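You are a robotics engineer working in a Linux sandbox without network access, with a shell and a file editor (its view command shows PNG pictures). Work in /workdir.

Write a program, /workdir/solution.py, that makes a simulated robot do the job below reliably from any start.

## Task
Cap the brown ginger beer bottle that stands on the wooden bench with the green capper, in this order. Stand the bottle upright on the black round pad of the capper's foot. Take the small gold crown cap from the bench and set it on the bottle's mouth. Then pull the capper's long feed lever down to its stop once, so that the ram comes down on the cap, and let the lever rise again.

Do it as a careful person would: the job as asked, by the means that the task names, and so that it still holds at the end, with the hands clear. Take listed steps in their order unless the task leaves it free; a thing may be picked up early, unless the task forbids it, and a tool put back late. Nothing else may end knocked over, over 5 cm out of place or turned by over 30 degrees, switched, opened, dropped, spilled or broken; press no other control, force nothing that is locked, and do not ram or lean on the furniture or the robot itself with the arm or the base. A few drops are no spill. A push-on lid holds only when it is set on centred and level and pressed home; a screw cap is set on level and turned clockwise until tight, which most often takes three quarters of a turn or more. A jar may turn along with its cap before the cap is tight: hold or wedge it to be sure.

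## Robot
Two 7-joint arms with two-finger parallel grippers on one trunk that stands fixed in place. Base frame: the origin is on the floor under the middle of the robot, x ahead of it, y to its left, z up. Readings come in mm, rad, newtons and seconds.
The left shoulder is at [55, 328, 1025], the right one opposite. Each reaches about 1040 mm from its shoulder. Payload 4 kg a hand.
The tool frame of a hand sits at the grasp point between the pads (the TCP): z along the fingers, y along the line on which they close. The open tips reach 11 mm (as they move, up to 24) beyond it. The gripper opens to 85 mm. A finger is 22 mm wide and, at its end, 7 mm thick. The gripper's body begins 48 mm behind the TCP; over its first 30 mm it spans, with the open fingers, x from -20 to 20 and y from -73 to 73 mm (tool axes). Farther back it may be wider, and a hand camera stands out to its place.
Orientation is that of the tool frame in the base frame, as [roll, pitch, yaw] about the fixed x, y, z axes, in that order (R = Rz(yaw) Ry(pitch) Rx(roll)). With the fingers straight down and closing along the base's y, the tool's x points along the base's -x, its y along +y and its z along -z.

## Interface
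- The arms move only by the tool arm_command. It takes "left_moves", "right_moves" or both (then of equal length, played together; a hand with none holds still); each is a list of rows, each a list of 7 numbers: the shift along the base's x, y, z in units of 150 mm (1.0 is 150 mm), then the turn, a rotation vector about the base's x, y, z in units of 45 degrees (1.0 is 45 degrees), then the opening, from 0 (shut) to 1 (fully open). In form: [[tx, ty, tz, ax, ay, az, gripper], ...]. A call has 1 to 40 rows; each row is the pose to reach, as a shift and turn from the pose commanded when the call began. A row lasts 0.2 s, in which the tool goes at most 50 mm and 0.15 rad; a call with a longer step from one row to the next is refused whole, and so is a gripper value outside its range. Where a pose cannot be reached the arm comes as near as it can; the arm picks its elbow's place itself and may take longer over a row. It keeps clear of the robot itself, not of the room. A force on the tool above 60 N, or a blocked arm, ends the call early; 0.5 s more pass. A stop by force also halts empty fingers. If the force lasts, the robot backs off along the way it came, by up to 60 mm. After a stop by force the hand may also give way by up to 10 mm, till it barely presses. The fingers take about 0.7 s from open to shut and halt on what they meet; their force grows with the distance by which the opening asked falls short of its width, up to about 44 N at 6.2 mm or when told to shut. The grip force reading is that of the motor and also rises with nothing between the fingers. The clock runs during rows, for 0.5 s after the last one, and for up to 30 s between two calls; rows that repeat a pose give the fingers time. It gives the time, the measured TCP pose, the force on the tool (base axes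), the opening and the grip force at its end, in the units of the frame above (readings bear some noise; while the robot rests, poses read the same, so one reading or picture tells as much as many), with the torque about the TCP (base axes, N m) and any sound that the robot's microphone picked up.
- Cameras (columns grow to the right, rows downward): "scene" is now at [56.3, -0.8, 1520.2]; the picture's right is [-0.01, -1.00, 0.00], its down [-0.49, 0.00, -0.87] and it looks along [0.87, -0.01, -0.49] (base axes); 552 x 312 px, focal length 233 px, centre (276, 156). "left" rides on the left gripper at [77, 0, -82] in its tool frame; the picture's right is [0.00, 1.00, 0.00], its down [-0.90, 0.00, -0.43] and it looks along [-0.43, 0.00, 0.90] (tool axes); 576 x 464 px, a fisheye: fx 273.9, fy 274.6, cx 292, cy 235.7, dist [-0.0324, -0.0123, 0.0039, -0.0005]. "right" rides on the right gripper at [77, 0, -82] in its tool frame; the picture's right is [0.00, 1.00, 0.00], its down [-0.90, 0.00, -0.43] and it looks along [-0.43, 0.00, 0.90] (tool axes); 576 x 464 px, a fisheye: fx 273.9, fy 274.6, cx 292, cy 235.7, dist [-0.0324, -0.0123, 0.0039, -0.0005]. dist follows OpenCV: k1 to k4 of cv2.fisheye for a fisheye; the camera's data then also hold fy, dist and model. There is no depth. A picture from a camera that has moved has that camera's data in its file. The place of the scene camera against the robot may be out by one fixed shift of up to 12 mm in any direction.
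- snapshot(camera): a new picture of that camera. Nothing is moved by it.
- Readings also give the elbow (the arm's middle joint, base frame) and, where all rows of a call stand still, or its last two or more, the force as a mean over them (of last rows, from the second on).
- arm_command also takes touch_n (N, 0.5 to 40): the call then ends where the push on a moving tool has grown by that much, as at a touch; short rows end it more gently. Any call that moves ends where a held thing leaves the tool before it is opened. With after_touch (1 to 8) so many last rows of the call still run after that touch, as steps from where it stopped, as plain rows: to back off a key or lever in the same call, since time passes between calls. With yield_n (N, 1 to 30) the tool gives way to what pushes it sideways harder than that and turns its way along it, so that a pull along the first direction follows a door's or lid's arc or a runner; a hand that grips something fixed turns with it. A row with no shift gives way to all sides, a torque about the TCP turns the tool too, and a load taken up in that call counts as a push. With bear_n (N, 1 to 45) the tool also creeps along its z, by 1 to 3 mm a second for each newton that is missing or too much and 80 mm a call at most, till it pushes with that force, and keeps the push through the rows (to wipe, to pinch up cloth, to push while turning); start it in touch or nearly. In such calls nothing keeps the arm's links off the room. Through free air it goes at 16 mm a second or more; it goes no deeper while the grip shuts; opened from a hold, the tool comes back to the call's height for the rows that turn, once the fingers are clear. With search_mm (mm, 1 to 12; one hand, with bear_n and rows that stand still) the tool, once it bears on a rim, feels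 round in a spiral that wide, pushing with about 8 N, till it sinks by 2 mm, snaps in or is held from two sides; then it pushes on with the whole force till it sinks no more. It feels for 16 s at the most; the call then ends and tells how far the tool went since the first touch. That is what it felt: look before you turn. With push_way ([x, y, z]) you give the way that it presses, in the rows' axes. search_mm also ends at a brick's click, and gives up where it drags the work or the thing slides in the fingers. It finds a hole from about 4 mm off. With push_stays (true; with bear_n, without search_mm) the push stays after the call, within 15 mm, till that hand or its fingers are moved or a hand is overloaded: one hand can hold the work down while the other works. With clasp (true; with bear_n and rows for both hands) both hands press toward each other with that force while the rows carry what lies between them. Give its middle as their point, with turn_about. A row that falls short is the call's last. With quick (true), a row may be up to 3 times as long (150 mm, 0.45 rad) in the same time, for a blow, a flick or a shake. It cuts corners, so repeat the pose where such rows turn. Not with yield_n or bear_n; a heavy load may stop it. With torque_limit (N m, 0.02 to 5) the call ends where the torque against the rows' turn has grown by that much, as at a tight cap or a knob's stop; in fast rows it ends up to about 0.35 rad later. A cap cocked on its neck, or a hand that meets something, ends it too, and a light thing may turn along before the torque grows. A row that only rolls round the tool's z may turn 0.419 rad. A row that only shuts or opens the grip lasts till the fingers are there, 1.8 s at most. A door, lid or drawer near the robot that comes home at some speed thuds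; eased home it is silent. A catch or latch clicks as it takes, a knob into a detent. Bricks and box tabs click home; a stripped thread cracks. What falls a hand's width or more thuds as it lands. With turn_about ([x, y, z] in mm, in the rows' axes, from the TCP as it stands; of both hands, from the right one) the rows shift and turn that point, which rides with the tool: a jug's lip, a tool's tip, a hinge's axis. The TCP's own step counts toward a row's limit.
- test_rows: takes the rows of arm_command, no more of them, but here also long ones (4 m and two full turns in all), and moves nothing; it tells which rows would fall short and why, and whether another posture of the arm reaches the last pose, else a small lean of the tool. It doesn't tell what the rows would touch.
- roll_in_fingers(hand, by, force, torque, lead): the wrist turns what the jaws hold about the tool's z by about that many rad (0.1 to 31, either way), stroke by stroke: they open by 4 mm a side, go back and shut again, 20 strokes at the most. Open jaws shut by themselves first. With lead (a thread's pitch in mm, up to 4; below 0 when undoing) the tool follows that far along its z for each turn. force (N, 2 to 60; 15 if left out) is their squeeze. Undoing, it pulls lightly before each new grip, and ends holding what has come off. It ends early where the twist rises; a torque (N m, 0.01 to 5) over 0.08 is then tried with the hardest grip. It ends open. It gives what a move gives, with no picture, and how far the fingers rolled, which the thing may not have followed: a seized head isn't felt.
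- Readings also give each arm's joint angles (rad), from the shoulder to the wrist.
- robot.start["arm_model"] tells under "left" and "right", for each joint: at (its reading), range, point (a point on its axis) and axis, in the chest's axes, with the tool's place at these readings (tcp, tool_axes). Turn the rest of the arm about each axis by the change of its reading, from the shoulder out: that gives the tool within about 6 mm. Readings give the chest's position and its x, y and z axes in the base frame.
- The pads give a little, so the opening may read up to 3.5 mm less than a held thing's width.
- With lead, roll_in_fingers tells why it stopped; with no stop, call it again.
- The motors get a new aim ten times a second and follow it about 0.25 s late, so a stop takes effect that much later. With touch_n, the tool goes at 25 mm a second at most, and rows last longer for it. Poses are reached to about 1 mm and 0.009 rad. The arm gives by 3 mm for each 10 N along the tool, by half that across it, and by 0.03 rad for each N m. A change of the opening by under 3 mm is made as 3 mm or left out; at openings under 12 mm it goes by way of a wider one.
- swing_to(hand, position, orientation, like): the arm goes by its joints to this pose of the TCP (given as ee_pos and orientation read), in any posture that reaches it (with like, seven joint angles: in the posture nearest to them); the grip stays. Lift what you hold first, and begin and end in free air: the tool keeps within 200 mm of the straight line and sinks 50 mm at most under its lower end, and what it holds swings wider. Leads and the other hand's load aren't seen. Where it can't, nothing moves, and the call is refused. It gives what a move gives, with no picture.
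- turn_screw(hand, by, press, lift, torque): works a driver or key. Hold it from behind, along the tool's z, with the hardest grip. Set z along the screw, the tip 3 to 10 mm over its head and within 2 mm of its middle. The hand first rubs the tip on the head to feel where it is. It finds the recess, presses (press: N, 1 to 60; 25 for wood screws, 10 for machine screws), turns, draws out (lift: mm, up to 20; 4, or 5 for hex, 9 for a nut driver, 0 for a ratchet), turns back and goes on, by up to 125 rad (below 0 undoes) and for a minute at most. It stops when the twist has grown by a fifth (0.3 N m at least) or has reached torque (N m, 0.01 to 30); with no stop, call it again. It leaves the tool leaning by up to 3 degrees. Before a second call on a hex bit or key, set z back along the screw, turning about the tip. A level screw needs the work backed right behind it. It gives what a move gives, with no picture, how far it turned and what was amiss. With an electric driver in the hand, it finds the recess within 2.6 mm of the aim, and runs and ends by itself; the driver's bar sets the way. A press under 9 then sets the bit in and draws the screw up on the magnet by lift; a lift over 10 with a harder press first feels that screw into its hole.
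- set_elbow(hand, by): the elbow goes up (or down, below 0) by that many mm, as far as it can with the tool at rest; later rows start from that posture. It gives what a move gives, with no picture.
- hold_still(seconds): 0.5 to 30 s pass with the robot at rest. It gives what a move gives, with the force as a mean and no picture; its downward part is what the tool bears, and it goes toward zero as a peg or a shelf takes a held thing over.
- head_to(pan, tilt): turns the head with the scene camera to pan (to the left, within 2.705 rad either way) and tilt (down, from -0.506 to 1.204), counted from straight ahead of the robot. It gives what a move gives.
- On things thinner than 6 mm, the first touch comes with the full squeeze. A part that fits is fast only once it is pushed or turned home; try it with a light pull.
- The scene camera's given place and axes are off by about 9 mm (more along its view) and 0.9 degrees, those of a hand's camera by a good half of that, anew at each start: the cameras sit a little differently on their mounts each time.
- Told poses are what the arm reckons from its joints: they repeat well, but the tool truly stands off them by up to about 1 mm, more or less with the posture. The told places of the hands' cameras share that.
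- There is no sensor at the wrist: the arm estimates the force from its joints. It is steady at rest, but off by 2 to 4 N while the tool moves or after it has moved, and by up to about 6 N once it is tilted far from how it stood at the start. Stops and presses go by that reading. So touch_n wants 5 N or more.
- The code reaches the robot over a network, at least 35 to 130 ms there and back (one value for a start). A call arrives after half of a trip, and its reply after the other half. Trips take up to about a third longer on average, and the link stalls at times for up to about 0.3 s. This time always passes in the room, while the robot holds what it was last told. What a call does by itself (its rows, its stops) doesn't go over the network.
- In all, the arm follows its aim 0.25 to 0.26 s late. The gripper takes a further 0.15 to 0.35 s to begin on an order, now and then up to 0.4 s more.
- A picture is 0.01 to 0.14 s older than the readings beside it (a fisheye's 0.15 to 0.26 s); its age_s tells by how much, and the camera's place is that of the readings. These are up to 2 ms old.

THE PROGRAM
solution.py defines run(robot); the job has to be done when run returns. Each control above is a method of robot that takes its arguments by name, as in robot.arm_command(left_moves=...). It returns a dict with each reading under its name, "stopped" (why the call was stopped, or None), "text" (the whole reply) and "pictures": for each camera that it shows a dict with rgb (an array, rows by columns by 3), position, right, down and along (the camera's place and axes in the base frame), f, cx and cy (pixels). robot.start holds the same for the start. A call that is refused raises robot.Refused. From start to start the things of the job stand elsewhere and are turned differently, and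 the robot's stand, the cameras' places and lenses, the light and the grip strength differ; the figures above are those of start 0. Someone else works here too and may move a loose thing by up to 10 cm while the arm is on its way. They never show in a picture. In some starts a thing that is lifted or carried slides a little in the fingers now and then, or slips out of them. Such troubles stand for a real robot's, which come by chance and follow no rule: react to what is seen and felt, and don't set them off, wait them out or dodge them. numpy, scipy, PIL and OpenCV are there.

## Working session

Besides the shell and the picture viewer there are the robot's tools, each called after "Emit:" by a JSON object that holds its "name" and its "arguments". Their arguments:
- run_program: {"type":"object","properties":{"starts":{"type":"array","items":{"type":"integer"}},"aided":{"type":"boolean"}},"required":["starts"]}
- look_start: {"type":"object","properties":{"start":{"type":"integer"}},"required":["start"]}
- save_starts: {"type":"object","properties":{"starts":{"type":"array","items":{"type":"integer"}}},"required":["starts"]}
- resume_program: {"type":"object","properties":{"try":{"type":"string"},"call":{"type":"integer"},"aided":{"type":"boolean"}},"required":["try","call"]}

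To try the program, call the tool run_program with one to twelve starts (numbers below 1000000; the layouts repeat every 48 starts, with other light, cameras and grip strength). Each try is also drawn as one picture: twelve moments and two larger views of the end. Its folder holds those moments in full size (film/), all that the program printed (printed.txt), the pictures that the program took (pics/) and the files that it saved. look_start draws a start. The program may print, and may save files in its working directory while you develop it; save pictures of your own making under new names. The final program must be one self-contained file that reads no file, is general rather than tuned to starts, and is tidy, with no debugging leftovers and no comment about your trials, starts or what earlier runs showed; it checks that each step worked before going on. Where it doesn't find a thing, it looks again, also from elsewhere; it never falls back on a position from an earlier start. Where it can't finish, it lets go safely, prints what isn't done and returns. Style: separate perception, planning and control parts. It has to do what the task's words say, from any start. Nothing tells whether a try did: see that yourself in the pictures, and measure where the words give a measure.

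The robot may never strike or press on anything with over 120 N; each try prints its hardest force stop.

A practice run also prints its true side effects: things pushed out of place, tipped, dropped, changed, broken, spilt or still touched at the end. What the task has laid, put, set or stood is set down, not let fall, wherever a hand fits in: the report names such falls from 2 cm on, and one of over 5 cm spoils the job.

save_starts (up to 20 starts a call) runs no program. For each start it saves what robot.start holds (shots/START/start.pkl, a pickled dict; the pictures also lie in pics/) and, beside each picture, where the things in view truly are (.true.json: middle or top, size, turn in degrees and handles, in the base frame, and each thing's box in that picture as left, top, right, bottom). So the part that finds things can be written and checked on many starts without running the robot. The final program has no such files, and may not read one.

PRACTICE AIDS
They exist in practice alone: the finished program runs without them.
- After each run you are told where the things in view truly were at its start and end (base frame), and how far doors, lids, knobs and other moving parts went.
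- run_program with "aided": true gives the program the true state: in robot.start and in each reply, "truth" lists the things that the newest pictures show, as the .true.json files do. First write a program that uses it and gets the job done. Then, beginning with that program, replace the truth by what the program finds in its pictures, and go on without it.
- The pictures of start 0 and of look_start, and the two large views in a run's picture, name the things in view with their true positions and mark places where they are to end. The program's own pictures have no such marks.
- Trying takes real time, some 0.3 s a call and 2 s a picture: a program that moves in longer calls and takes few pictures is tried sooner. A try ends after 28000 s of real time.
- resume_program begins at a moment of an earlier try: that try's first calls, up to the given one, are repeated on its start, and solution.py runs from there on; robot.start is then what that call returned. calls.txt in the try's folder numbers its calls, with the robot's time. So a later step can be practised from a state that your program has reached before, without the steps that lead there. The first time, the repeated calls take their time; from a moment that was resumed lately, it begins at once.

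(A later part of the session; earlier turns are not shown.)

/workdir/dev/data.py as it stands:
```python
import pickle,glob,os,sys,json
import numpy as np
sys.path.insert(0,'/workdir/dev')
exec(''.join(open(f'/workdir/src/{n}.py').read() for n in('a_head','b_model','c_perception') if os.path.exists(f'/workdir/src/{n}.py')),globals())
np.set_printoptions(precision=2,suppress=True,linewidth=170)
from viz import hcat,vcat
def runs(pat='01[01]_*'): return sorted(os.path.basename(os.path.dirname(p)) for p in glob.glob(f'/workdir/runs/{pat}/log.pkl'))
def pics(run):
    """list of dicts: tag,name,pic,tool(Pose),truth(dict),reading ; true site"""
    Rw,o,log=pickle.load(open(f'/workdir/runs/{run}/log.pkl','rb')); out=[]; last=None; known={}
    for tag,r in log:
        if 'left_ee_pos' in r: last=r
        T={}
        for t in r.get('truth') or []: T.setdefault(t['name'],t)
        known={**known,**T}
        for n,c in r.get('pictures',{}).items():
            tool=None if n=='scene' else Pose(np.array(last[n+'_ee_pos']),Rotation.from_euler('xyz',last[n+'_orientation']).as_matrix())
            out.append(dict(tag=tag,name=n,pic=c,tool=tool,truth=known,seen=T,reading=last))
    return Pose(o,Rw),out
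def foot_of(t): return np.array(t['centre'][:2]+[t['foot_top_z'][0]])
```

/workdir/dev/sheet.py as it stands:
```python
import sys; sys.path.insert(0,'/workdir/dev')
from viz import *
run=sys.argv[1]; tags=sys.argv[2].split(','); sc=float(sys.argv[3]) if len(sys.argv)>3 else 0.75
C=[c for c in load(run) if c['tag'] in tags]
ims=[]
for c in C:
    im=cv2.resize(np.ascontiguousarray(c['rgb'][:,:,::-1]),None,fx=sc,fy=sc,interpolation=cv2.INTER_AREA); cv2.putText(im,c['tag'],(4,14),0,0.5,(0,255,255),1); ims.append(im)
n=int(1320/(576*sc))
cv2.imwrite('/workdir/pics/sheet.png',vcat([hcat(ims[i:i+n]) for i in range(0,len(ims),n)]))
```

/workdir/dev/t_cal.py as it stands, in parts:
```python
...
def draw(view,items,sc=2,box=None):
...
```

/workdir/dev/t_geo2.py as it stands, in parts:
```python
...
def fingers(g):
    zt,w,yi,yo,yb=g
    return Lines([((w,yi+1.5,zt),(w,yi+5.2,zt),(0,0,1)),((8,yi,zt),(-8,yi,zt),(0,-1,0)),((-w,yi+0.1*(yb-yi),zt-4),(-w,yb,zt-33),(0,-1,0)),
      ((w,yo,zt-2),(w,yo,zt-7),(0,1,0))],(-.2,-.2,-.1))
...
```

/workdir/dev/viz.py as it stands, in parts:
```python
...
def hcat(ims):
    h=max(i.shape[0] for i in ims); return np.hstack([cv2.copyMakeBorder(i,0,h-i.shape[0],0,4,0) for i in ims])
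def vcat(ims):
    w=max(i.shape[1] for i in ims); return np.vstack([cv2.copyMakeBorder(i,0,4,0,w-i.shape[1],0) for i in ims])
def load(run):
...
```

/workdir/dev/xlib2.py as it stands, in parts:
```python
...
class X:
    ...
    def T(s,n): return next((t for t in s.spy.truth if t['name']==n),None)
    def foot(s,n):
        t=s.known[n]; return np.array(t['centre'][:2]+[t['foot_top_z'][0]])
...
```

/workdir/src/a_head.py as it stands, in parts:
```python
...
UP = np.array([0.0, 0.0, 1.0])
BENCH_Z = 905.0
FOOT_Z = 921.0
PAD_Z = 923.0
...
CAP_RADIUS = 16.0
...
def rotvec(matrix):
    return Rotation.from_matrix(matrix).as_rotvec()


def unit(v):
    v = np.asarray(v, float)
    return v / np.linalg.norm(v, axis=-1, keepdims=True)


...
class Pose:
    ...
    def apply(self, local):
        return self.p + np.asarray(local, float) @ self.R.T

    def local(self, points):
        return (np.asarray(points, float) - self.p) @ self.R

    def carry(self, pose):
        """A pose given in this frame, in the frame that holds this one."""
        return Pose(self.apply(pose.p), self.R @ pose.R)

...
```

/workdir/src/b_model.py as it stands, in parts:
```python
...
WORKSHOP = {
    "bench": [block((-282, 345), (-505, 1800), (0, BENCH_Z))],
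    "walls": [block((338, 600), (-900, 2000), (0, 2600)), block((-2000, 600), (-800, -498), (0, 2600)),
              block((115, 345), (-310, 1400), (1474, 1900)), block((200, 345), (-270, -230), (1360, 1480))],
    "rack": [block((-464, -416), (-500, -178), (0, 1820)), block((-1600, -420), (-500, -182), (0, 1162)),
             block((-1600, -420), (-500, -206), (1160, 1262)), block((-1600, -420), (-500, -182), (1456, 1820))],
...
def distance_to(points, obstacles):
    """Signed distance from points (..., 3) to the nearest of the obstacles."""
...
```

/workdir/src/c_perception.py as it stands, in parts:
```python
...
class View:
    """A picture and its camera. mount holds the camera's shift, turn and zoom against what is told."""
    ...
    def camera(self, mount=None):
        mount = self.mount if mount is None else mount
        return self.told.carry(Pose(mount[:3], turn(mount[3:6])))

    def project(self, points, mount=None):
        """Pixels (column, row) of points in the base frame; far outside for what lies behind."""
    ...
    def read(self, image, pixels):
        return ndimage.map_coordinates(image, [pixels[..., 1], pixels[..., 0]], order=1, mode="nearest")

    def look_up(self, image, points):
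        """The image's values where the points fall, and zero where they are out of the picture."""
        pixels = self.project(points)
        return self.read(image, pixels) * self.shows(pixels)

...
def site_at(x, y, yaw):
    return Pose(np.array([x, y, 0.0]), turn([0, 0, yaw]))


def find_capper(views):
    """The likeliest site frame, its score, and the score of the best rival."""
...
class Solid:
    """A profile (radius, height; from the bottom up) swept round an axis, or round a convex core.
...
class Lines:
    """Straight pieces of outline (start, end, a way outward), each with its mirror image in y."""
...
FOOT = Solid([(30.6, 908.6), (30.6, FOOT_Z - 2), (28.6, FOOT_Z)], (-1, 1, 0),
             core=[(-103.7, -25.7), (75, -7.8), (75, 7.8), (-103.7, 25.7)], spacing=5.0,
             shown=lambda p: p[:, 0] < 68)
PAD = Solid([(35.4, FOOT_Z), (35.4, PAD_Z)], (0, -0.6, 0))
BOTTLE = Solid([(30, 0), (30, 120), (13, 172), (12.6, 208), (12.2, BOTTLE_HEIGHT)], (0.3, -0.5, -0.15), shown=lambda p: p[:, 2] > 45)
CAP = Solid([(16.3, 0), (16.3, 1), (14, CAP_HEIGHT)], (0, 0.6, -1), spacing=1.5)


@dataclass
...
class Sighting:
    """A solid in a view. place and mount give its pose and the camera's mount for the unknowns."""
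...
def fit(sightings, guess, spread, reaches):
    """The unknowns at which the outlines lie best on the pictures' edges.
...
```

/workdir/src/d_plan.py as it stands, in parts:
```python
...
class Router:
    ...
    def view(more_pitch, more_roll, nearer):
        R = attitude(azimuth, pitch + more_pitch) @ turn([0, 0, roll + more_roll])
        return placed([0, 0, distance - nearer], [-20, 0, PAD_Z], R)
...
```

```bash
cd /workdir; export OMP_NUM_THREADS=1; python dev/sheet.py 011_start52 "head,survey,b look,b near,b grip,b before,b over,b out,b clear" 0.57; cp pics/sheet.png pics/s1.png; python dev/sheet.py 011_start52 "c look,c hover,c shut,c lifted,c below,c far,c facing,c over,c seated,c clear,l look,final" 0.57; cat dev/viz.py | head -40
```

```text
import numpy as np,cv2,pickle
from scipy.spatial.transform import Rotation as Rot
np.set_printoptions(precision=2,suppress=True,linewidth=150)
def proj(c,P):
    M=np.array([c['right'],c['down'],c['along']]); q=(np.asarray(P,float)-np.array(c['position']))@M.T
    if 'dist' in c:
        r=np.hypot(q[...,0],q[...,1]); th=np.arctan2(r,q[...,2]); k=c['dist']
        td=th*(1+k[0]*th**2+k[1]*th**4+k[2]*th**6+k[3]*th**8); s=td/np.maximum(r,1e-9)
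        return np.stack([c['cx']+c['f']*q[...,0]*s,c['cy']+c['fy']*q[...,1]*s],-1)
    z=np.where(q[...,2]>1,q[...,2],1e-3)
    return np.stack([c['cx']+c['f']*q[...,0]/z,c['cy']+c['f']*q[...,1]/z],-1)
def unwarp(c,o,u,v,ur,vr,sc=3,grid=20,gain=1.0):
    us=np.arange(ur[0],ur[1],1/sc); vs=np.arange(vr[1],vr[0],-1/sc)
    U,V=np.meshgrid(us,vs)
    P=np.array(o,float)+U[...,None]*np.array(u)+V[...,None]*np.array(v)
    px=(proj(c,P)-0.5).astype(np.float32)
    im=cv2.remap(np.ascontiguousarray(c['rgb'][:,:,::-1]),px[...,0],px[...,1],cv2.INTER_CUBIC)
    im=(255*(im/255.)**gain).astype(np.uint8)
    if grid:
        ov=im.copy()
        for a in range(int(np.ceil(ur[0]/grid))*grid,int(ur[1]),grid):
            x=int(round((a-ur[0])*sc)); cv2.line(ov,(x,0),(x,im.shape[0]),(0,255,255),1)
        for a in range(int(np.ceil(vr[0]/grid))*grid,int(vr[1]),grid):
            y=int(round((vr[1]-a)*sc)); cv2.line(ov,(0,y),(im.shape[1],y),(0,255,255),1)
        im=cv2.addWeighted(im,0.7,ov,0.3,0)
        k=max(1,int(np.ceil(36/(grid*sc))))
        for a in range(int(np.ceil(ur[0]/grid/k))*grid*k,int(ur[1]),grid*k):
            cv2.putText(im,str(a),(int(round((a-ur[0])*sc))-10,10),0,0.38,(0,0,255),1)
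        for a in range(int(np.ceil(vr[0]/grid/k))*grid*k,int(vr[1]),grid*k):
            cv2.putText(im,str(a),(0,int(round((vr[1]-a)*sc))+4),0,0.38,(0,0,255),1)
    return im
def hcat(ims):
    h=max(i.shape[0] for i in ims); return np.hstack([cv2.copyMakeBorder(i,0,h-i.shape[0],0,4,0) for i in ims])
def vcat(ims):
    w=max(i.shape[1] for i in ims); return np.vstack([cv2.copyMakeBorder(i,0,4,0,w-i.shape[1],0) for i in ims])
def load(run):
    Rw,o,log=pickle.load(open(f'/workdir/runs/{run}/log.pkl','rb'))
    out=[];last=None
    for tag,r in log:
        if 'left_ee_pos' in r: last=r
```

View /workdir/pics/s1.png

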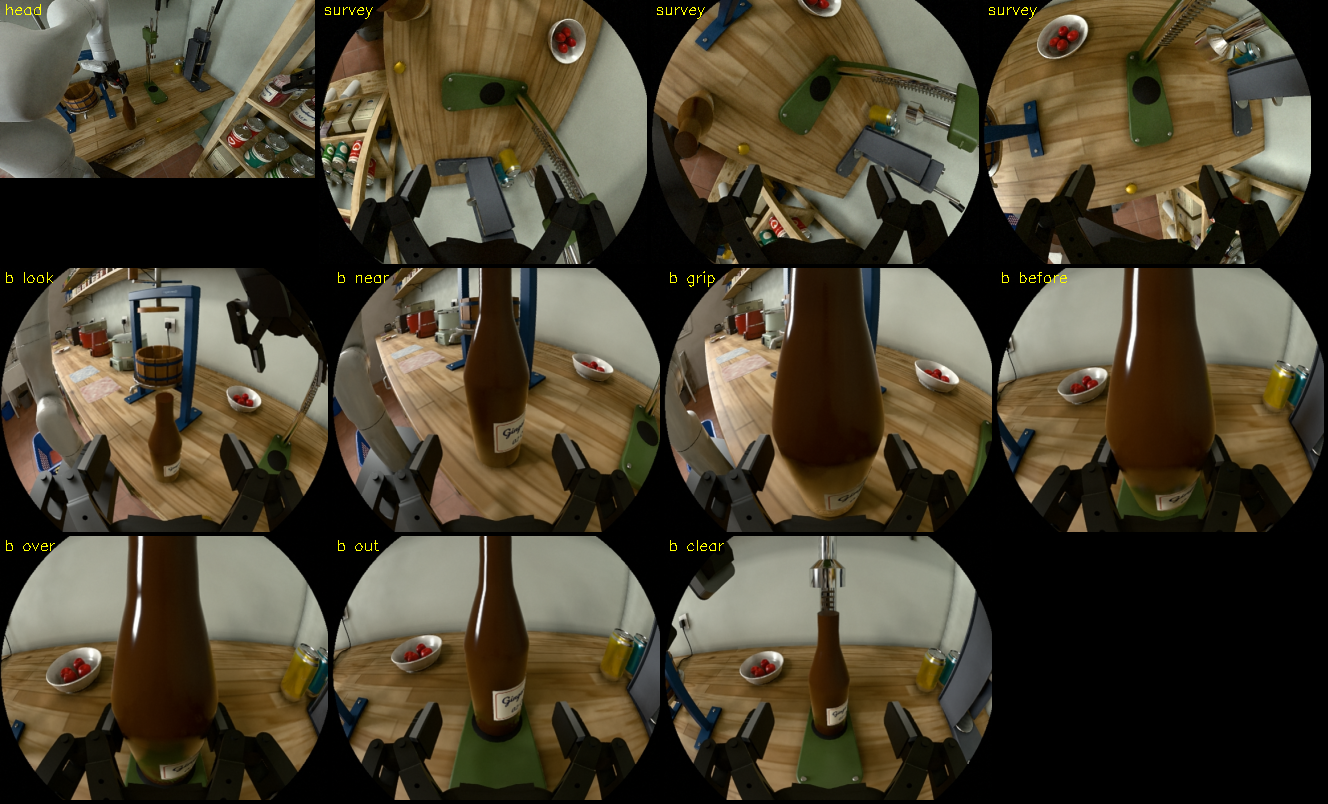

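View /workdir/pics/sheet.png

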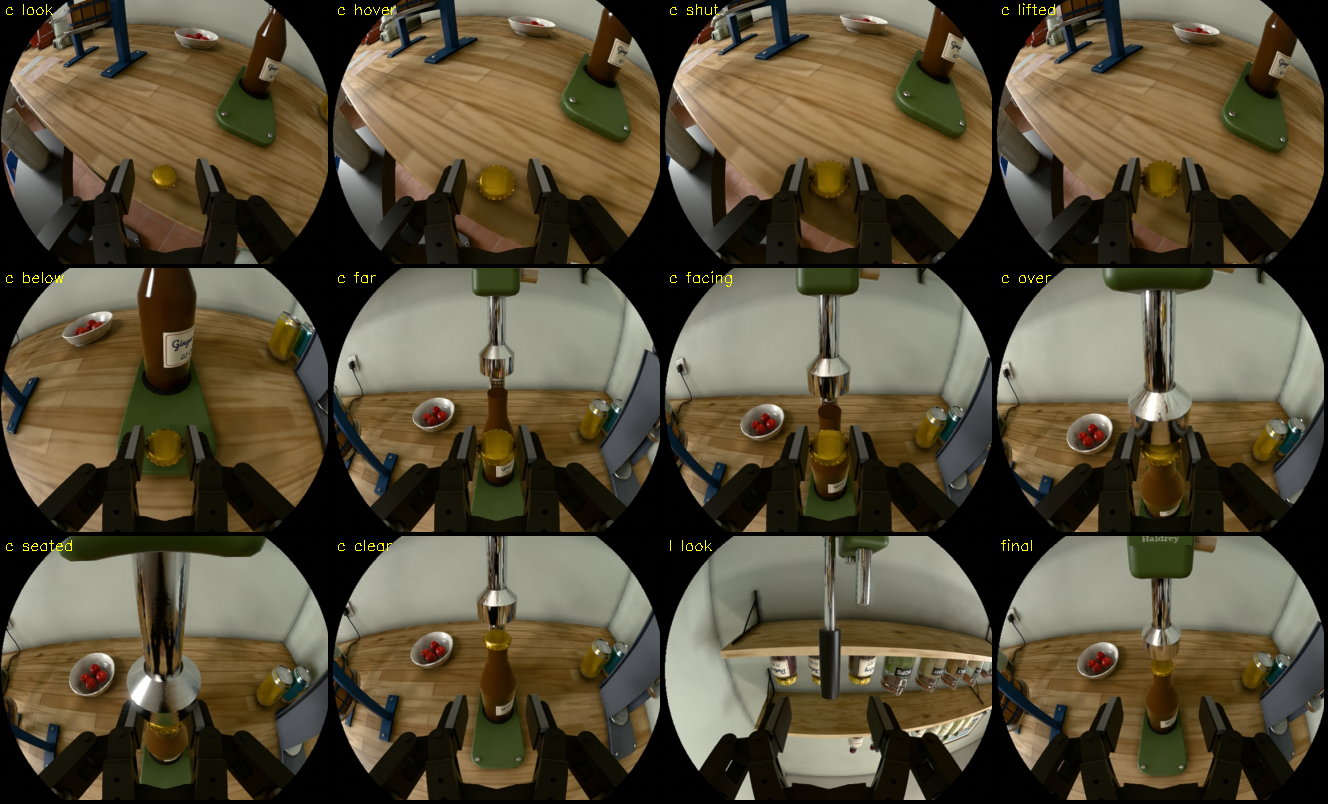

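```bash
cd /workdir; export OMP_NUM_THREADS=1
python - <<'E'
import re
s=open('src/c_perception.py').read()
s=s.replace('''PAD = Solid([(35.4, FOOT_Z), (35.4, PAD_Z)], (0, -0.6, 0))
''','''PAD = Solid([(35.4, FOOT_Z), (35.4, PAD_Z)], (0, -0.6, 0))
OPEN_FINGERS = Lines([((10.45, 43.5, 9.4), (10.45, 47.3, 9.4), (0, 0, 1)), ((8, 42.05, 9.4), (-8, 42.05, 9.4), (0, -1, 0)),
                      ((-10.45, 42.05, 5.4), (-10.45, 42.05, -23.6), (0, -1, 0)),
                      ((10.45, 48.8, 7.4), (10.45, 48.8, 2.4), (0, 1, 0))], (-0.2, -0.2, -0.1))
''')
s+='''

MOUNT_SPREAD = [3, 3, 6, 0.006, 0.006, 0.006, 0.003]


def calibrate(views, site):
    """The site frame and a hand camera's mount, from views of the capper's foot and the open fingers."""
    def place(x):
        return site.carry(site_at(*x[7:10]))
    def mount(x):
        return x[:7]
    sightings = [Sighting(view, *what, mount, swell) for view in views for *what, swell in (
        (FOOT, place, view.green, 10), (PAD, place, None, 11), (OPEN_FINGERS, lambda x, v=view: v.tool, None, 12))]
    x, shares = fit(sightings, np.zeros(13), MOUNT_SPREAD + [15, 15, 0.05, 0.3, 0.3, 0.3], (22, 14, 7, 3, 2.5))
    return place(x), mount(x), np.reshape(shares, (-1, 3)).mean(0)
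'''
open('src/c_perception.py','w').write(s)
E
cat > dev/prep.py <<'E'
from data import *
def prepared(pat='01[01]_*'):
    out=[]
    for run in runs(pat):
        site,L=pics(run); V=[e for e in L if e['tag']=='survey' and e['name']!='scene']
        if not V: continue
        h=V[0]['name']; f=f'/workdir/runs/{run}/cal.pkl'
        if os.path.exists(f): p,R,m=pickle.load(open(f,'rb')); S=Pose(p,R)
        else:
            S,m,q=calibrate([View(e['pic']) for e in V],site); pickle.dump((S.p,S.R,m),open(f,'wb')); print(run,h,site.local(S.p),m*[1,1,1,57,57,57,100],q)
        L=[dict(e,view=View(e['pic'],m)) for e in L if e['name']==h]
        out.append((run,site,S,h,L))
    return out
if __name__=='__main__':
    from t_cal import draw
    ims=[]
    for run,site,S,h,L in prepared():
        row=[]
        for e in L:
            if e['tag'] in('b look','b near','b clear'):
                b=foot_of(e['truth']['ginger beer bottle']); v=e['view']
                place=lambda x:Pose(b+[x[0],x[1],0],np.eye(3))
                x,q=fit([Sighting(v,BOTTLE,place,v.brown,swell=2)],np.zeros(3),[10,10,.3],(10,5,2.5))
                row.append(f"{e['tag']} {site.R.T@[x[0],x[1],0]} {x[2]:.2f} {q[0]:.2f}")
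                if len(ims)<6: ims.append(draw(v,[(BOTTLE,place(x),v.brown)],3 if e['tag']!='b near' else 2))
        print(run,h,' | '.join(row))
    cv2.imwrite('/workdir/pics/a.png',hcat(ims))
E
cd dev; python prep.py
```

```text
010_start22 right [-1.74  1.2   0.  ] [ 0.57  4.76  7.04  0.19 -0.2  -0.28 -0.18] [0.99 1.   0.71]
010_start3 left [-0.77  0.94  0.  ] [-0.14  0.32  8.55 -0.18 -0.06  0.21 -0.18] [1.   1.   0.81]
011_start48 left [-1.55  0.54  0.  ] [ 0.09  4.16 -9.56 -0.33 -0.28 -0.18 -0.18] [0.99 1.   0.87]
011_start52 left [-0.46  1.54  0.  ] [ 2.72 -0.2   0.8   0.23 -0.23 -0.06 -0.06] [1.   1.   0.83]
011_start54 left [-1.42 -0.81  0.  ] [ 0.27  5.37  4.7  -0.27  0.29 -0.08 -0.12] [0.97 1.   0.87]
011_start58 left [0.71 0.24 0.  ] [-0.43 -1.07 12.08  0.31  0.02 -0.37  0.  ] [0.99 0.99 0.84]
011_start61 left [-1.4   0.43  0.  ] [-0.13  6.38  0.32  0.62  0.13 -0.19 -0.22] [0.96 1.   0.81]
011_start64 left [0.72 0.52 0.  ] [-1.36  0.63  0.2   0.01  0.46 -0.04 -0.02] [1.   1.   0.78]
011_start73 left [-1.22  0.45  0.  ] [-0.15 -2.43  0.57 -0.06 -0.54 -0.19 -0.12] [0.99 1.   0.72]
011_start75 left [1.3  1.31 0.  ] [-4.35  3.84 11.86  0.41 -0.18 -0.29 -0.04] [1.  1.  0.8]
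011_start80 left [-1.35  0.29  0.  ] [ 1.97  0.66 -6.75  0.03 -0.26 -0.3  -0.13] [0.98 1.   0.83]
010_start22 right b look [-0.9  -1.72  0.  ] -0.43 0.42 | b near [ 2.96 -3.44  0.  ] -0.04 0.26 | b clear [-8.86  0.58  0.  ] -0.19 0.36
010_start3 left b look [-0.9   2.02  0.  ] -0.35 0.52 | b near [1.25 0.24 0.  ] -0.01 0.14 | b clear [-1.35  1.83  0.  ] -0.40 0.46
011_start48 left b look [-1.2   0.46  0.  ] -0.31 0.63 | b near [ 2.52 -1.33  0.  ] -0.04 0.29 | b clear [-4.08  0.28  0.  ] -0.43 0.55
011_start52 left 
011_start54 left b look [-2.22 -0.51  0.  ] -0.57 0.61 | b near [ 1.43 -0.7   0.  ] 0.00 0.19 | b clear [-7.56 -1.74  0.  ] -0.45 0.42
011_start58 left b look [-1.91  1.12  0.  ] -0.36 0.87 | b near [-1.54 -1.25  0.  ] -0.10 0.63 | b clear [-4.04  1.43  0.  ] -0.63 0.60
011_start61 left 
011_start64 left 
011_start73 left 
011_start75 left b look [-1.4  1.7  0. ] -0.45 0.55 | b near [2.33 1.94 0.  ] -0.05 0.16 | b clear [2.41 0.98 0.  ] -0.24 0.50
011_start80 left b look [ 0.76 -0.9   0.  ] -0.46 0.48 | b near [ 2.62 -1.89  0.  ] -0.17 0.54 | b clear [-0.12 -0.46  0.  ] -0.42 0.61
```

View /workdir/pics/a.png

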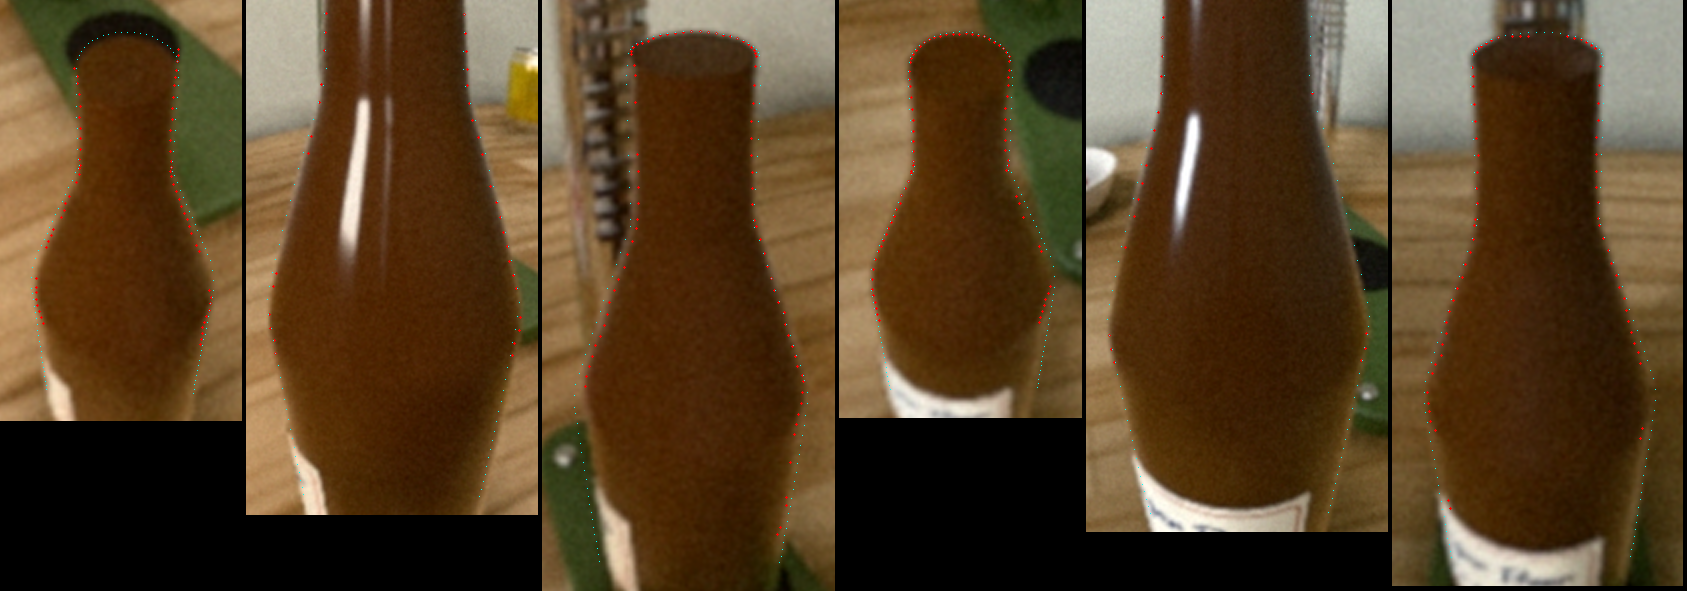

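```bash
cd /workdir; export OMP_NUM_THREADS=1
cat >> src/c_perception.py <<'E'


def refine_site(views, site):
    """The site frame fitted to the outline of the capper's foot, each camera being a little off."""
    def place(x):
        return site.carry(site_at(*x[:3]))
    def mount(k):
        return lambda x: np.concatenate([[0, 0, 0], x[3 + 2 * k:5 + 2 * k], [0, 0]])
    sightings = [Sighting(view, solid, place, inside, mount(k)) for k, view in enumerate(views)
                 for solid, inside in ((FOOT, view.green), (PAD, None))]
    x, shares = fit(sightings, np.zeros(4 + 2 * len(views)), [12, 12, 0.08] + 2 * len(views) * [0.012] + [0.3], (6, 4, 2))
    return place(x), max(shares[::2])


def bottle_likeness(view, feet):
    """How much the picture looks like an upright bottle on each of the points."""
    side = unit(np.cross(feet - view.camera().p, UP))
    def brown(levels):
        return np.mean([view.look_up(view.brown, feet + z * UP + across * side) for across, z in levels], 0)
    body = brown([(0, 95), (-18, 112), (18, 112), (0, 125), (-10, 140), (10, 140), (0, 160)])
    neck = brown([(0, 175), (0, 190), (0, 204)])
    flank = np.array([(41, 105), (37, 135), (29, 155), (22, 175), (22, 190), (22, 205)])
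    around = brown(flank) + brown(flank * [-1, 1]) + brown([(0, 236), (0, 250)])
    return np.sqrt(body * neck) - around / 2.5


def cap_likeness(view, places):
    """How much the picture looks like a cap that lies on each of the points."""
    ray = unit(places - view.camera().p)
    side = unit(np.cross(ray, UP))
    over, middle = np.cross(side, ray), places + 4 * UP
    ahead = np.cross(UP, side)
    inner = [view.look_up(view.gold, middle + a * side + b * ahead) for a, b in ((0, 0), (9, 0), (-9, 0), (0, 8), (0, -8))]
    height = (CAP_RADIUS * np.abs(ray[:, 2:]) + 11) * over
    outer = [view.look_up(view.gold, middle + 25 * np.cos(a) * side + np.sin(a) * height) for a in np.arange(8) * np.pi / 4]
    return np.mean(inner, 0) - np.mean(outer, 0) - 0.5 * np.max(outer, 0)


def bench_places(site, step):
    """Points of the bench's top and of the capper's foot, round about the capper."""
    grid = np.array(list(itertools.product(np.arange(-282, 220, step), np.arange(-500, 620, step), [BENCH_Z])))
    furniture = [b for name in ("fruit press", "can crusher", "stock", "column") for b in WORKSHOP[name]]
    grid = grid[distance_to(grid + 30 * UP, furniture) > 6]
    grid[on_foot(grid), 2] = FOOT_Z
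    return site.apply(grid)


def on_foot(points):
    """Whether points (site frame) are over the capper's foot."""
    x, y = points[..., 0], points[..., 1]
    return (x > -134) & (x < 105) & (np.abs(y) < 46 - 0.1 * x)


def search(views, likeness, places):
    """The best of the places, and how well the pictures bear it out."""
    scores = np.array([likeness(view, places) for view in views])
    best = np.argmax(np.maximum(scores, 0).sum(0) + scores.max(0))
    return places[best], scores[:, best].max()
E
cat > dev/t_search.py <<'E'
from data import *
import time
def shots(s):
    d=pickle.load(open(f'/workdir/shots/{s}/start.pkl','rb')); T={}
    for f in glob.glob(f'/workdir/shots/{s}/pics/*.true.json'):
        j=json.load(open(f)); j=j['things'] if isinstance(j,dict) else j
        for t in j: T.setdefault(t['name'],t)
    f=T['bottle capper foot']; return d,T,site_at(*f['top'][:2],np.radians(f['yaw']+90))
if __name__=='__main__':
  for s in range(36):
    d,T,true=shots(s); V=[View(p) for p in d['pictures'].values()]
    S0,sc,_=find_capper(V); S,q=refine_site(V,S0); e=true.local(S.p); row=f"{s:2d} site {e[0]:4.0f} {e[1]:4.0f} {np.degrees(rotvec(true.R.T@S.R)[2]):4.1f} q{q:.2f}"
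    for name,like,step in(('ginger beer bottle',bottle_likeness,6),('crown cap',cap_likeness,4)):
        t=time.time(); P=bench_places(S,step); p,v=search(V,like,P); t=time.time()-t
        sc=np.array([like(w,P) for w in V]); far=np.linalg.norm(P-p,axis=1)>70
        err=(S.local(p)-true.local(foot_of(T[name])))[:2].round() if name in T else 'unseen'
        row+=f" | {str(err):14s} {v:.2f} rival {sc[:,far].max():.2f} each {sc[:,~far].max(1)}"
    print(row)
E
cd dev; time python t_search.py
```

```text
 0 site    1   -0 -0.4 q0.99 | [ 8. -5.]      0.91 rival 0.73 each [0.95 0.87 0.11] | [-10.  -0.]    0.91 rival 0.54 each [0.72 0.91 0.  ]
 1 site   -7   -3 -0.3 q1.00 | [11.  3.]      0.96 rival 0.83 each [0.96 0.91 0.  ] | [ 2. 20.]      0.34 rival 0.33 each [0.34 0.07 0.  ]
 2 site   -5   -1  0.2 q0.99 | [ 5. -8.]      0.85 rival 0.90 each [0.71 0.95 0.83] | [4. 2.]        0.91 rival 0.17 each [0.81 0.93 0.96]
 3 site   -0    3  0.1 q0.99 | [ 2. -3.]      0.95 rival 0.70 each [0.95 0.91 0.9 ] | [ 1. -3.]      0.89 rival 0.25 each [0.85 0.89 0.  ]
 4 site   -6    4  0.1 q1.00 | [  6. -17.]    0.96 rival 0.70 each [0.96 0.47 0.89] | [-10. -14.]    0.80 rival 0.24 each [0.91 0.95 0.04]
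 5 site   -6    0 -0.5 q1.00 | [-6.  1.]      0.95 rival 0.68 each [0.96 0.93 0.8 ] | [-0. -1.]      0.91 rival 0.24 each [0.9  0.96 0.96]
 6 site   -4   -5 -1.2 q0.91 | [ -9. -12.]    0.91 rival 0.50 each [0.91 0.   0.12] | [ -5. -19.]    0.56 rival 0.27 each [0.56 0.07 0.  ]
 7 site   -2    2 -0.2 q0.99 | [21.  5.]      0.92 rival 0.93 each [0.95 0.95 0.39] | [-3.  6.]      0.88 rival 0.25 each [0.7  0.88 0.  ]
 8 site   -4    1  0.2 q1.00 | [2. 6.]        0.84 rival 0.88 each [0.64 0.96 0.88] | [0. 3.]        0.77 rival 0.20 each [0.66 0.8  0.77]
 9 site   -6    3  0.6 q1.00 | [3. 1.]        0.96 rival 0.91 each [0.88 0.95 0.96] | [-4. -5.]      0.89 rival 0.29 each [0.79 0.89 0.89]
10 site    2   -2 -0.2 q1.00 | [ 2. -6.]      0.95 rival 0.86 each [0.95 0.96 0.34] | [ 3. -3.]      0.96 rival 0.20 each [0.9  0.96 0.62]
11 site   -4   -2 -0.8 q1.00 | [-7. -5.]      0.91 rival 0.74 each [0.78 0.91 0.  ] | [ -6. -13.]    0.78 rival 0.27 each [0.78 0.   0.  ]
12 site   -1   -7 -0.3 q1.00 | [ 4. 12.]      0.93 rival 0.79 each [0.95 0.5  0.84] | [2. 0.]        0.90 rival 0.28 each [0.41 0.9  0.  ]
13 site   -2   -1 -0.1 q0.98 | [9. 5.]        0.96 rival 0.92 each [0.93 0.94 0.96] | [-1.  4.]      0.82 rival 0.45 each [0.81 0.94 0.93]
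14 site   -2    2  0.6 q1.00 | [-6.  1.]      0.75 rival 0.87 each [0.93 0.94 0.82] | [-5. -1.]      0.91 rival 0.29 each [0.86 0.93 0.9 ]
15 site   -2    2 -0.2 q0.99 | [-0.  2.]      0.91 rival 0.90 each [0.85 0.95 0.91] | [ 5. -8.]      0.93 rival 0.24 each [0.82 0.93 0.  ]
16 site  -10    0  0.5 q1.00 | [  5. -17.]    0.89 rival 0.64 each [0.93 0.23 0.92] | [-4. -3.]      0.94 rival 0.17 each [0.83 0.94 0.02]
17 site   -5   -0  0.3 q0.97 | [ 5. -7.]      0.93 rival 0.73 each [0.82 0.96 0.96] | [ 1. -8.]      0.95 rival 0.25 each [0.92 0.8  0.96]
18 site    3    4  0.0 q0.78 | [ 1. -2.]      0.94 rival 0.54 each [0.95 0.72 0.36] | [-21.  -6.]    0.87 rival 0.67 each [0.14 0.87 0.02]
19 site   -6   -0  0.7 q1.00 | [-19.  -9.]    0.92 rival 0.89 each [0.9  0.94 0.89] | [ 3. 15.]      0.64 rival 0.18 each [0.64 0.5  0.64]
20 site    0    3  0.4 q1.00 | [-10.  12.]    0.81 rival 0.52 each [0.8  0.   0.82] | [-1.  5.]      0.83 rival 0.80 each [0.83 0.84 0.28]
21 site    6    2 -0.3 q1.00 | [-99. 156.]    0.62 rival 0.73 each [0.36 0.29 0.64] | [-2. -4.]      0.97 rival 0.22 each [0.77 0.97 0.02]
22 site   -6    5 -0.2 q0.97 | [12. 16.]      0.92 rival 0.68 each [0.94 0.85 0.  ] | [ 2. -5.]      0.96 rival 0.40 each [0.95 0.96 0.  ]
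23 site   -3    1  0.0 q1.00 | [-3. -0.]      0.93 rival 0.72 each [0.88 0.86 0.93] | [8. 6.]        0.86 rival 0.24 each [0.91 0.93 0.95]
24 site   -0    4 -0.3 q0.99 | [-19. -11.]    0.71 rival 0.75 each [0.66 0.97 0.78] | [-2. -6.]      0.82 rival 0.26 each [0.63 0.82 0.87]
25 site   -1    5  0.6 q1.00 | [ -4. -10.]    0.95 rival 0.55 each [0.92 0.96 0.95] | [-5.  5.]      0.81 rival 0.27 each [0.54 0.81 0.01]
26 site  -14   -8 -0.5 q0.91 | [6. 1.]        0.88 rival 0.71 each [0.52 0.93 0.75] | [14.  4.]      0.85 rival 0.40 each [0.74 0.85 0.85]
27 site   -3   -1 -0.2 q1.00 | [  8. -17.]    0.83 rival 0.59 each [0.83 0.   0.83] | [-1. -8.]      0.46 rival 0.14 each [0.46 0.31 0.  ]
28 site    8   -1  0.4 q1.00 | [ 5. -6.]      0.85 rival 0.59 each [0.96 0.   0.85] | [-8.  2.]      0.91 rival 0.43 each [0.84 0.87 0.92]
29 site   -5    5  0.0 q1.00 | [11. -3.]      0.85 rival 0.90 each [0.72 0.93 0.88] | [ 1. -5.]      0.81 rival 0.20 each [0.82 0.84 0.89]
30 site    2   -4 -0.4 q0.75 | [-5.  5.]      0.96 rival 0.76 each [0.96 0.95 0.95] | [-2.  7.]      0.94 rival 0.33 each [0.91 0.94 0.07]
31 site   -2    8  0.2 q1.00 | [-2. -4.]      0.96 rival 0.66 each [0.81 0.98 0.63] | [-4. -1.]      0.82 rival 0.21 each [0.84 0.82 0.76]
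32 site   -3    6 -0.5 q1.00 | [ 7. -5.]      0.93 rival 0.78 each [0.97 0.95 0.86] | [ 5. 11.]      0.90 rival 0.29 each [0.8  0.13 0.9 ]
33 site   -3    5 -0.0 q0.99 | [ 10. -10.]    0.93 rival 0.95 each [0.94 0.94 0.69] | [ -1. -13.]    0.62 rival 0.24 each [0.61 0.62 0.72]
34 site   -0    0 -0.5 q1.00 | [ 2. -2.]      0.91 rival 0.82 each [0.92 0.87 0.91] | [-3. -8.]      0.89 rival 0.48 each [0.88 0.89 0.68]
35 site   -1    2 -0.1 q1.00 | [ 11. -10.]    0.84 rival 0.96 each [0.77 0.97 0.84] | [ 0. -6.]      0.92 rival 0.37 each [0.88 0.94 0.95]
real	0m31.787s
user	0m31.576s
sys	0m0.088s
```

```bash
cd /workdir/dev; export OMP_NUM_THREADS=1
cat > t_riv.py <<'E'
from t_search import *
ims=[]
for s in map(int,sys.argv[1:]):
    d,T,true=shots(s); V=[View(p) for p in d['pictures'].values()]
    S,q=refine_site(V,find_capper(V)[0]); P=bench_places(S,6); b=foot_of(T['ginger beer bottle'])
    sc=np.array([bottle_likeness(w,P) for w in V]); far=np.linalg.norm(P-b,axis=1)>70
    k,i=np.unravel_index(np.argmax(sc*far),sc.shape); v=V[k]
    im=np.ascontiguousarray(v.rgb[:,:,::-1].astype(np.uint8)); m=cv2.cvtColor((255*v.brown).astype(np.uint8),cv2.COLOR_GRAY2BGR)
    for p,c in((P[i],(0,0,255)),(b,(0,255,0))):
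        px=v.project(p+np.array([0,100,212])[:,None]*UP).astype(int)
        for a in(im,m): cv2.polylines(a,[px],False,c,1)
    print(s,k,sc[k,i],S.local(P[i]),true.local(b)); ims.append(cv2.resize(hcat([im,m]),None,fx=0.6,fy=0.6,interpolation=cv2.INTER_AREA))
cv2.imwrite('/workdir/pics/a.png',vcat([hcat(ims[i:i+2]) for i in range(0,len(ims),2)]))
E
python t_riv.py 2 7 13 21 33 35
```

```text
2 1 0.9001774 [-156.   88.  905.] [-95.46 119.5  905.  ]
7 1 0.78151834 [-264.   58.  905.] [-195.16   83.44  905.  ]
13 1 0.9174005 [-234.  166.  905.] [-177.48  208.6   905.  ]
21 2 0.6354263 [-114.  346.  905.] [ -9. 184. 905.]
33 1 0.9516924 [-108.   88.  905.] [-45.96 122.33 905.  ]
35 1 0.9582395 [-180.  172.  905.] [-118.79  217.79  905.  ]
```

View /workdir/pics/a.png

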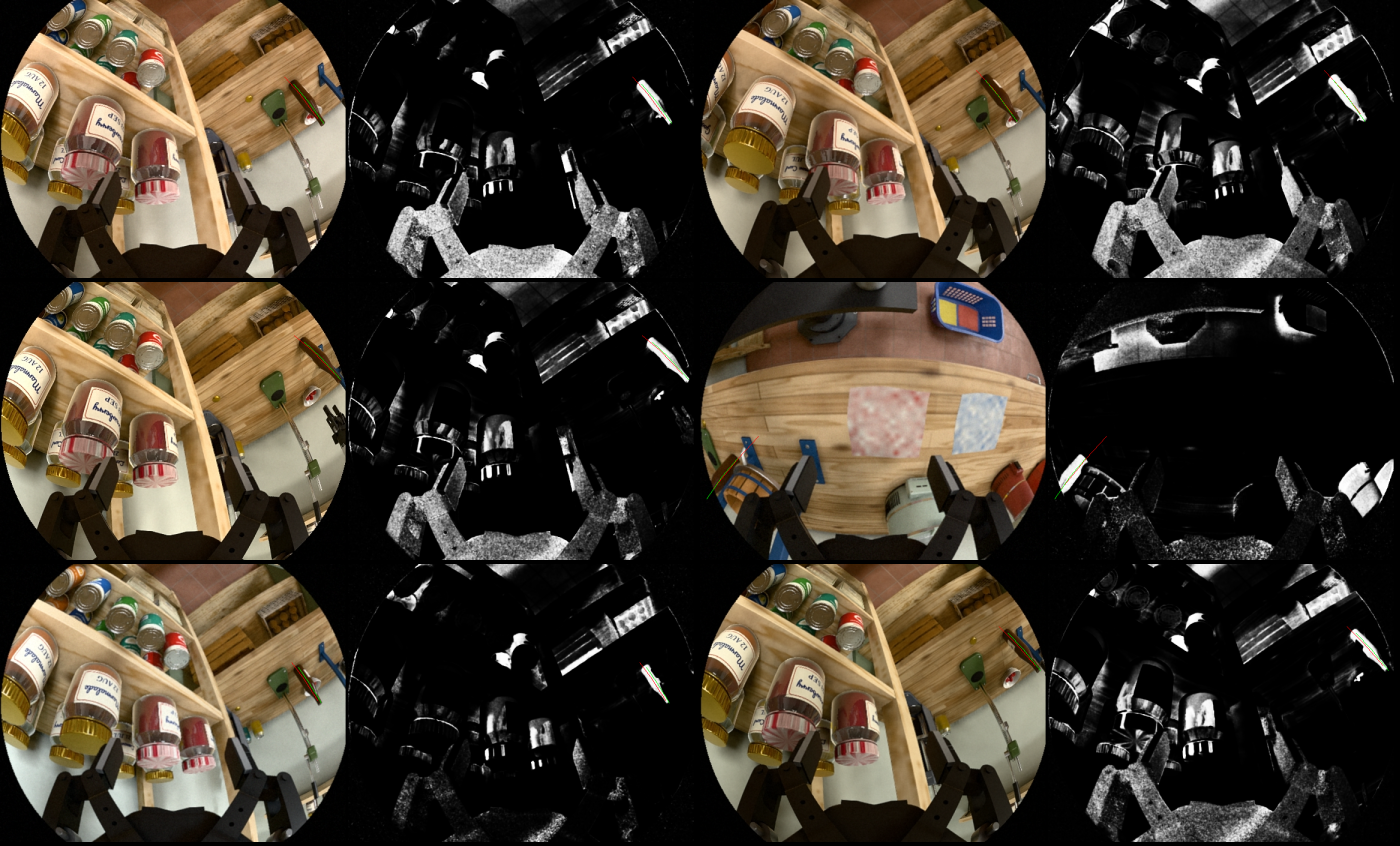

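```bash
cd /workdir/dev; export OMP_NUM_THREADS=1
cat > t_cap.py <<'E'
from prep import *
from t_cal import draw
rows=[]
for run,site,S,h,L in prepared():
    row=[]
    for e in L:
        if e['tag'] in('c look','c hover','c lifted','c below','c facing','c clear','final'):
            t=e['truth']['crown cap']; v=e['view']; c=np.array(t['centre'],float)
            if e['tag']=='final': c=foot_of(e['truth']['ginger beer bottle'])+210*UP
            px=v.project(c); r=np.linalg.norm(v.project(c+v.told.R[:,0]*24)-px)
            M=np.array([[95/r,0,95-95/r*px[0]],[0,95/r,95-95/r*px[1]]])
            im=cv2.warpAffine(v.rgb[:,:,::-1].astype(np.uint8),M,(190,190),flags=cv2.INTER_CUBIC); cv2.putText(im,e['tag'],(2,10),0,0.4,(255,255,255)); row.append(im)
    if row: rows.append(hcat(row)); print(run,h,L[0]['truth']['crown cap'])
cv2.imwrite('/workdir/pics/a.png',vcat(rows[:6]))
E
python t_cap.py | cut -c1-400
```

```text
010_start22 right {'name': 'crown cap', 'centre': [436.0, -329.0, 908.0], 'size': [32.0, 34.0, 7.0], 'yaw': -86.0, 'tilt': 0, 'foot_top_z': [905.0, 912.0]}
010_start3 left {'name': 'crown cap', 'centre': [707.0, 21.0, 908.0], 'size': [32.0, 34.0, 7.0], 'yaw': -24.0, 'tilt': 0, 'foot_top_z': [905.0, 912.0]}
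011_start48 left {'name': 'crown cap', 'centre': [750.0, 66.0, 908.0], 'size': [32.0, 34.0, 7.0], 'yaw': -44.0, 'tilt': 0, 'foot_top_z': [905.0, 912.0]}
011_start54 left {'name': 'crown cap', 'centre': [829.0, -182.0, 908.0], 'size': [32.0, 34.0, 7.0], 'yaw': -71.0, 'tilt': 0, 'foot_top_z': [905.0, 912.0]}
011_start58 left {'name': 'crown cap', 'centre': [461.0, -243.0, 908.0], 'size': [32.0, 34.0, 7.0], 'yaw': 0.0, 'tilt': 0, 'foot_top_z': [905.0, 912.0]}
011_start75 left {'name': 'crown cap', 'centre': [808.0, -96.0, 908.0], 'size': [32.0, 34.0, 7.0], 'yaw': 111.0, 'tilt': 0, 'foot_top_z': [905.0, 912.0]}
011_start80 left {'name': 'crown cap', 'centre': [518.0, 231.0, 908.0], 'size': [32.0, 34.0, 7.0], 'yaw': -141.0, 'tilt': 0, 'foot_top_z': [905.0, 912.0]}
```

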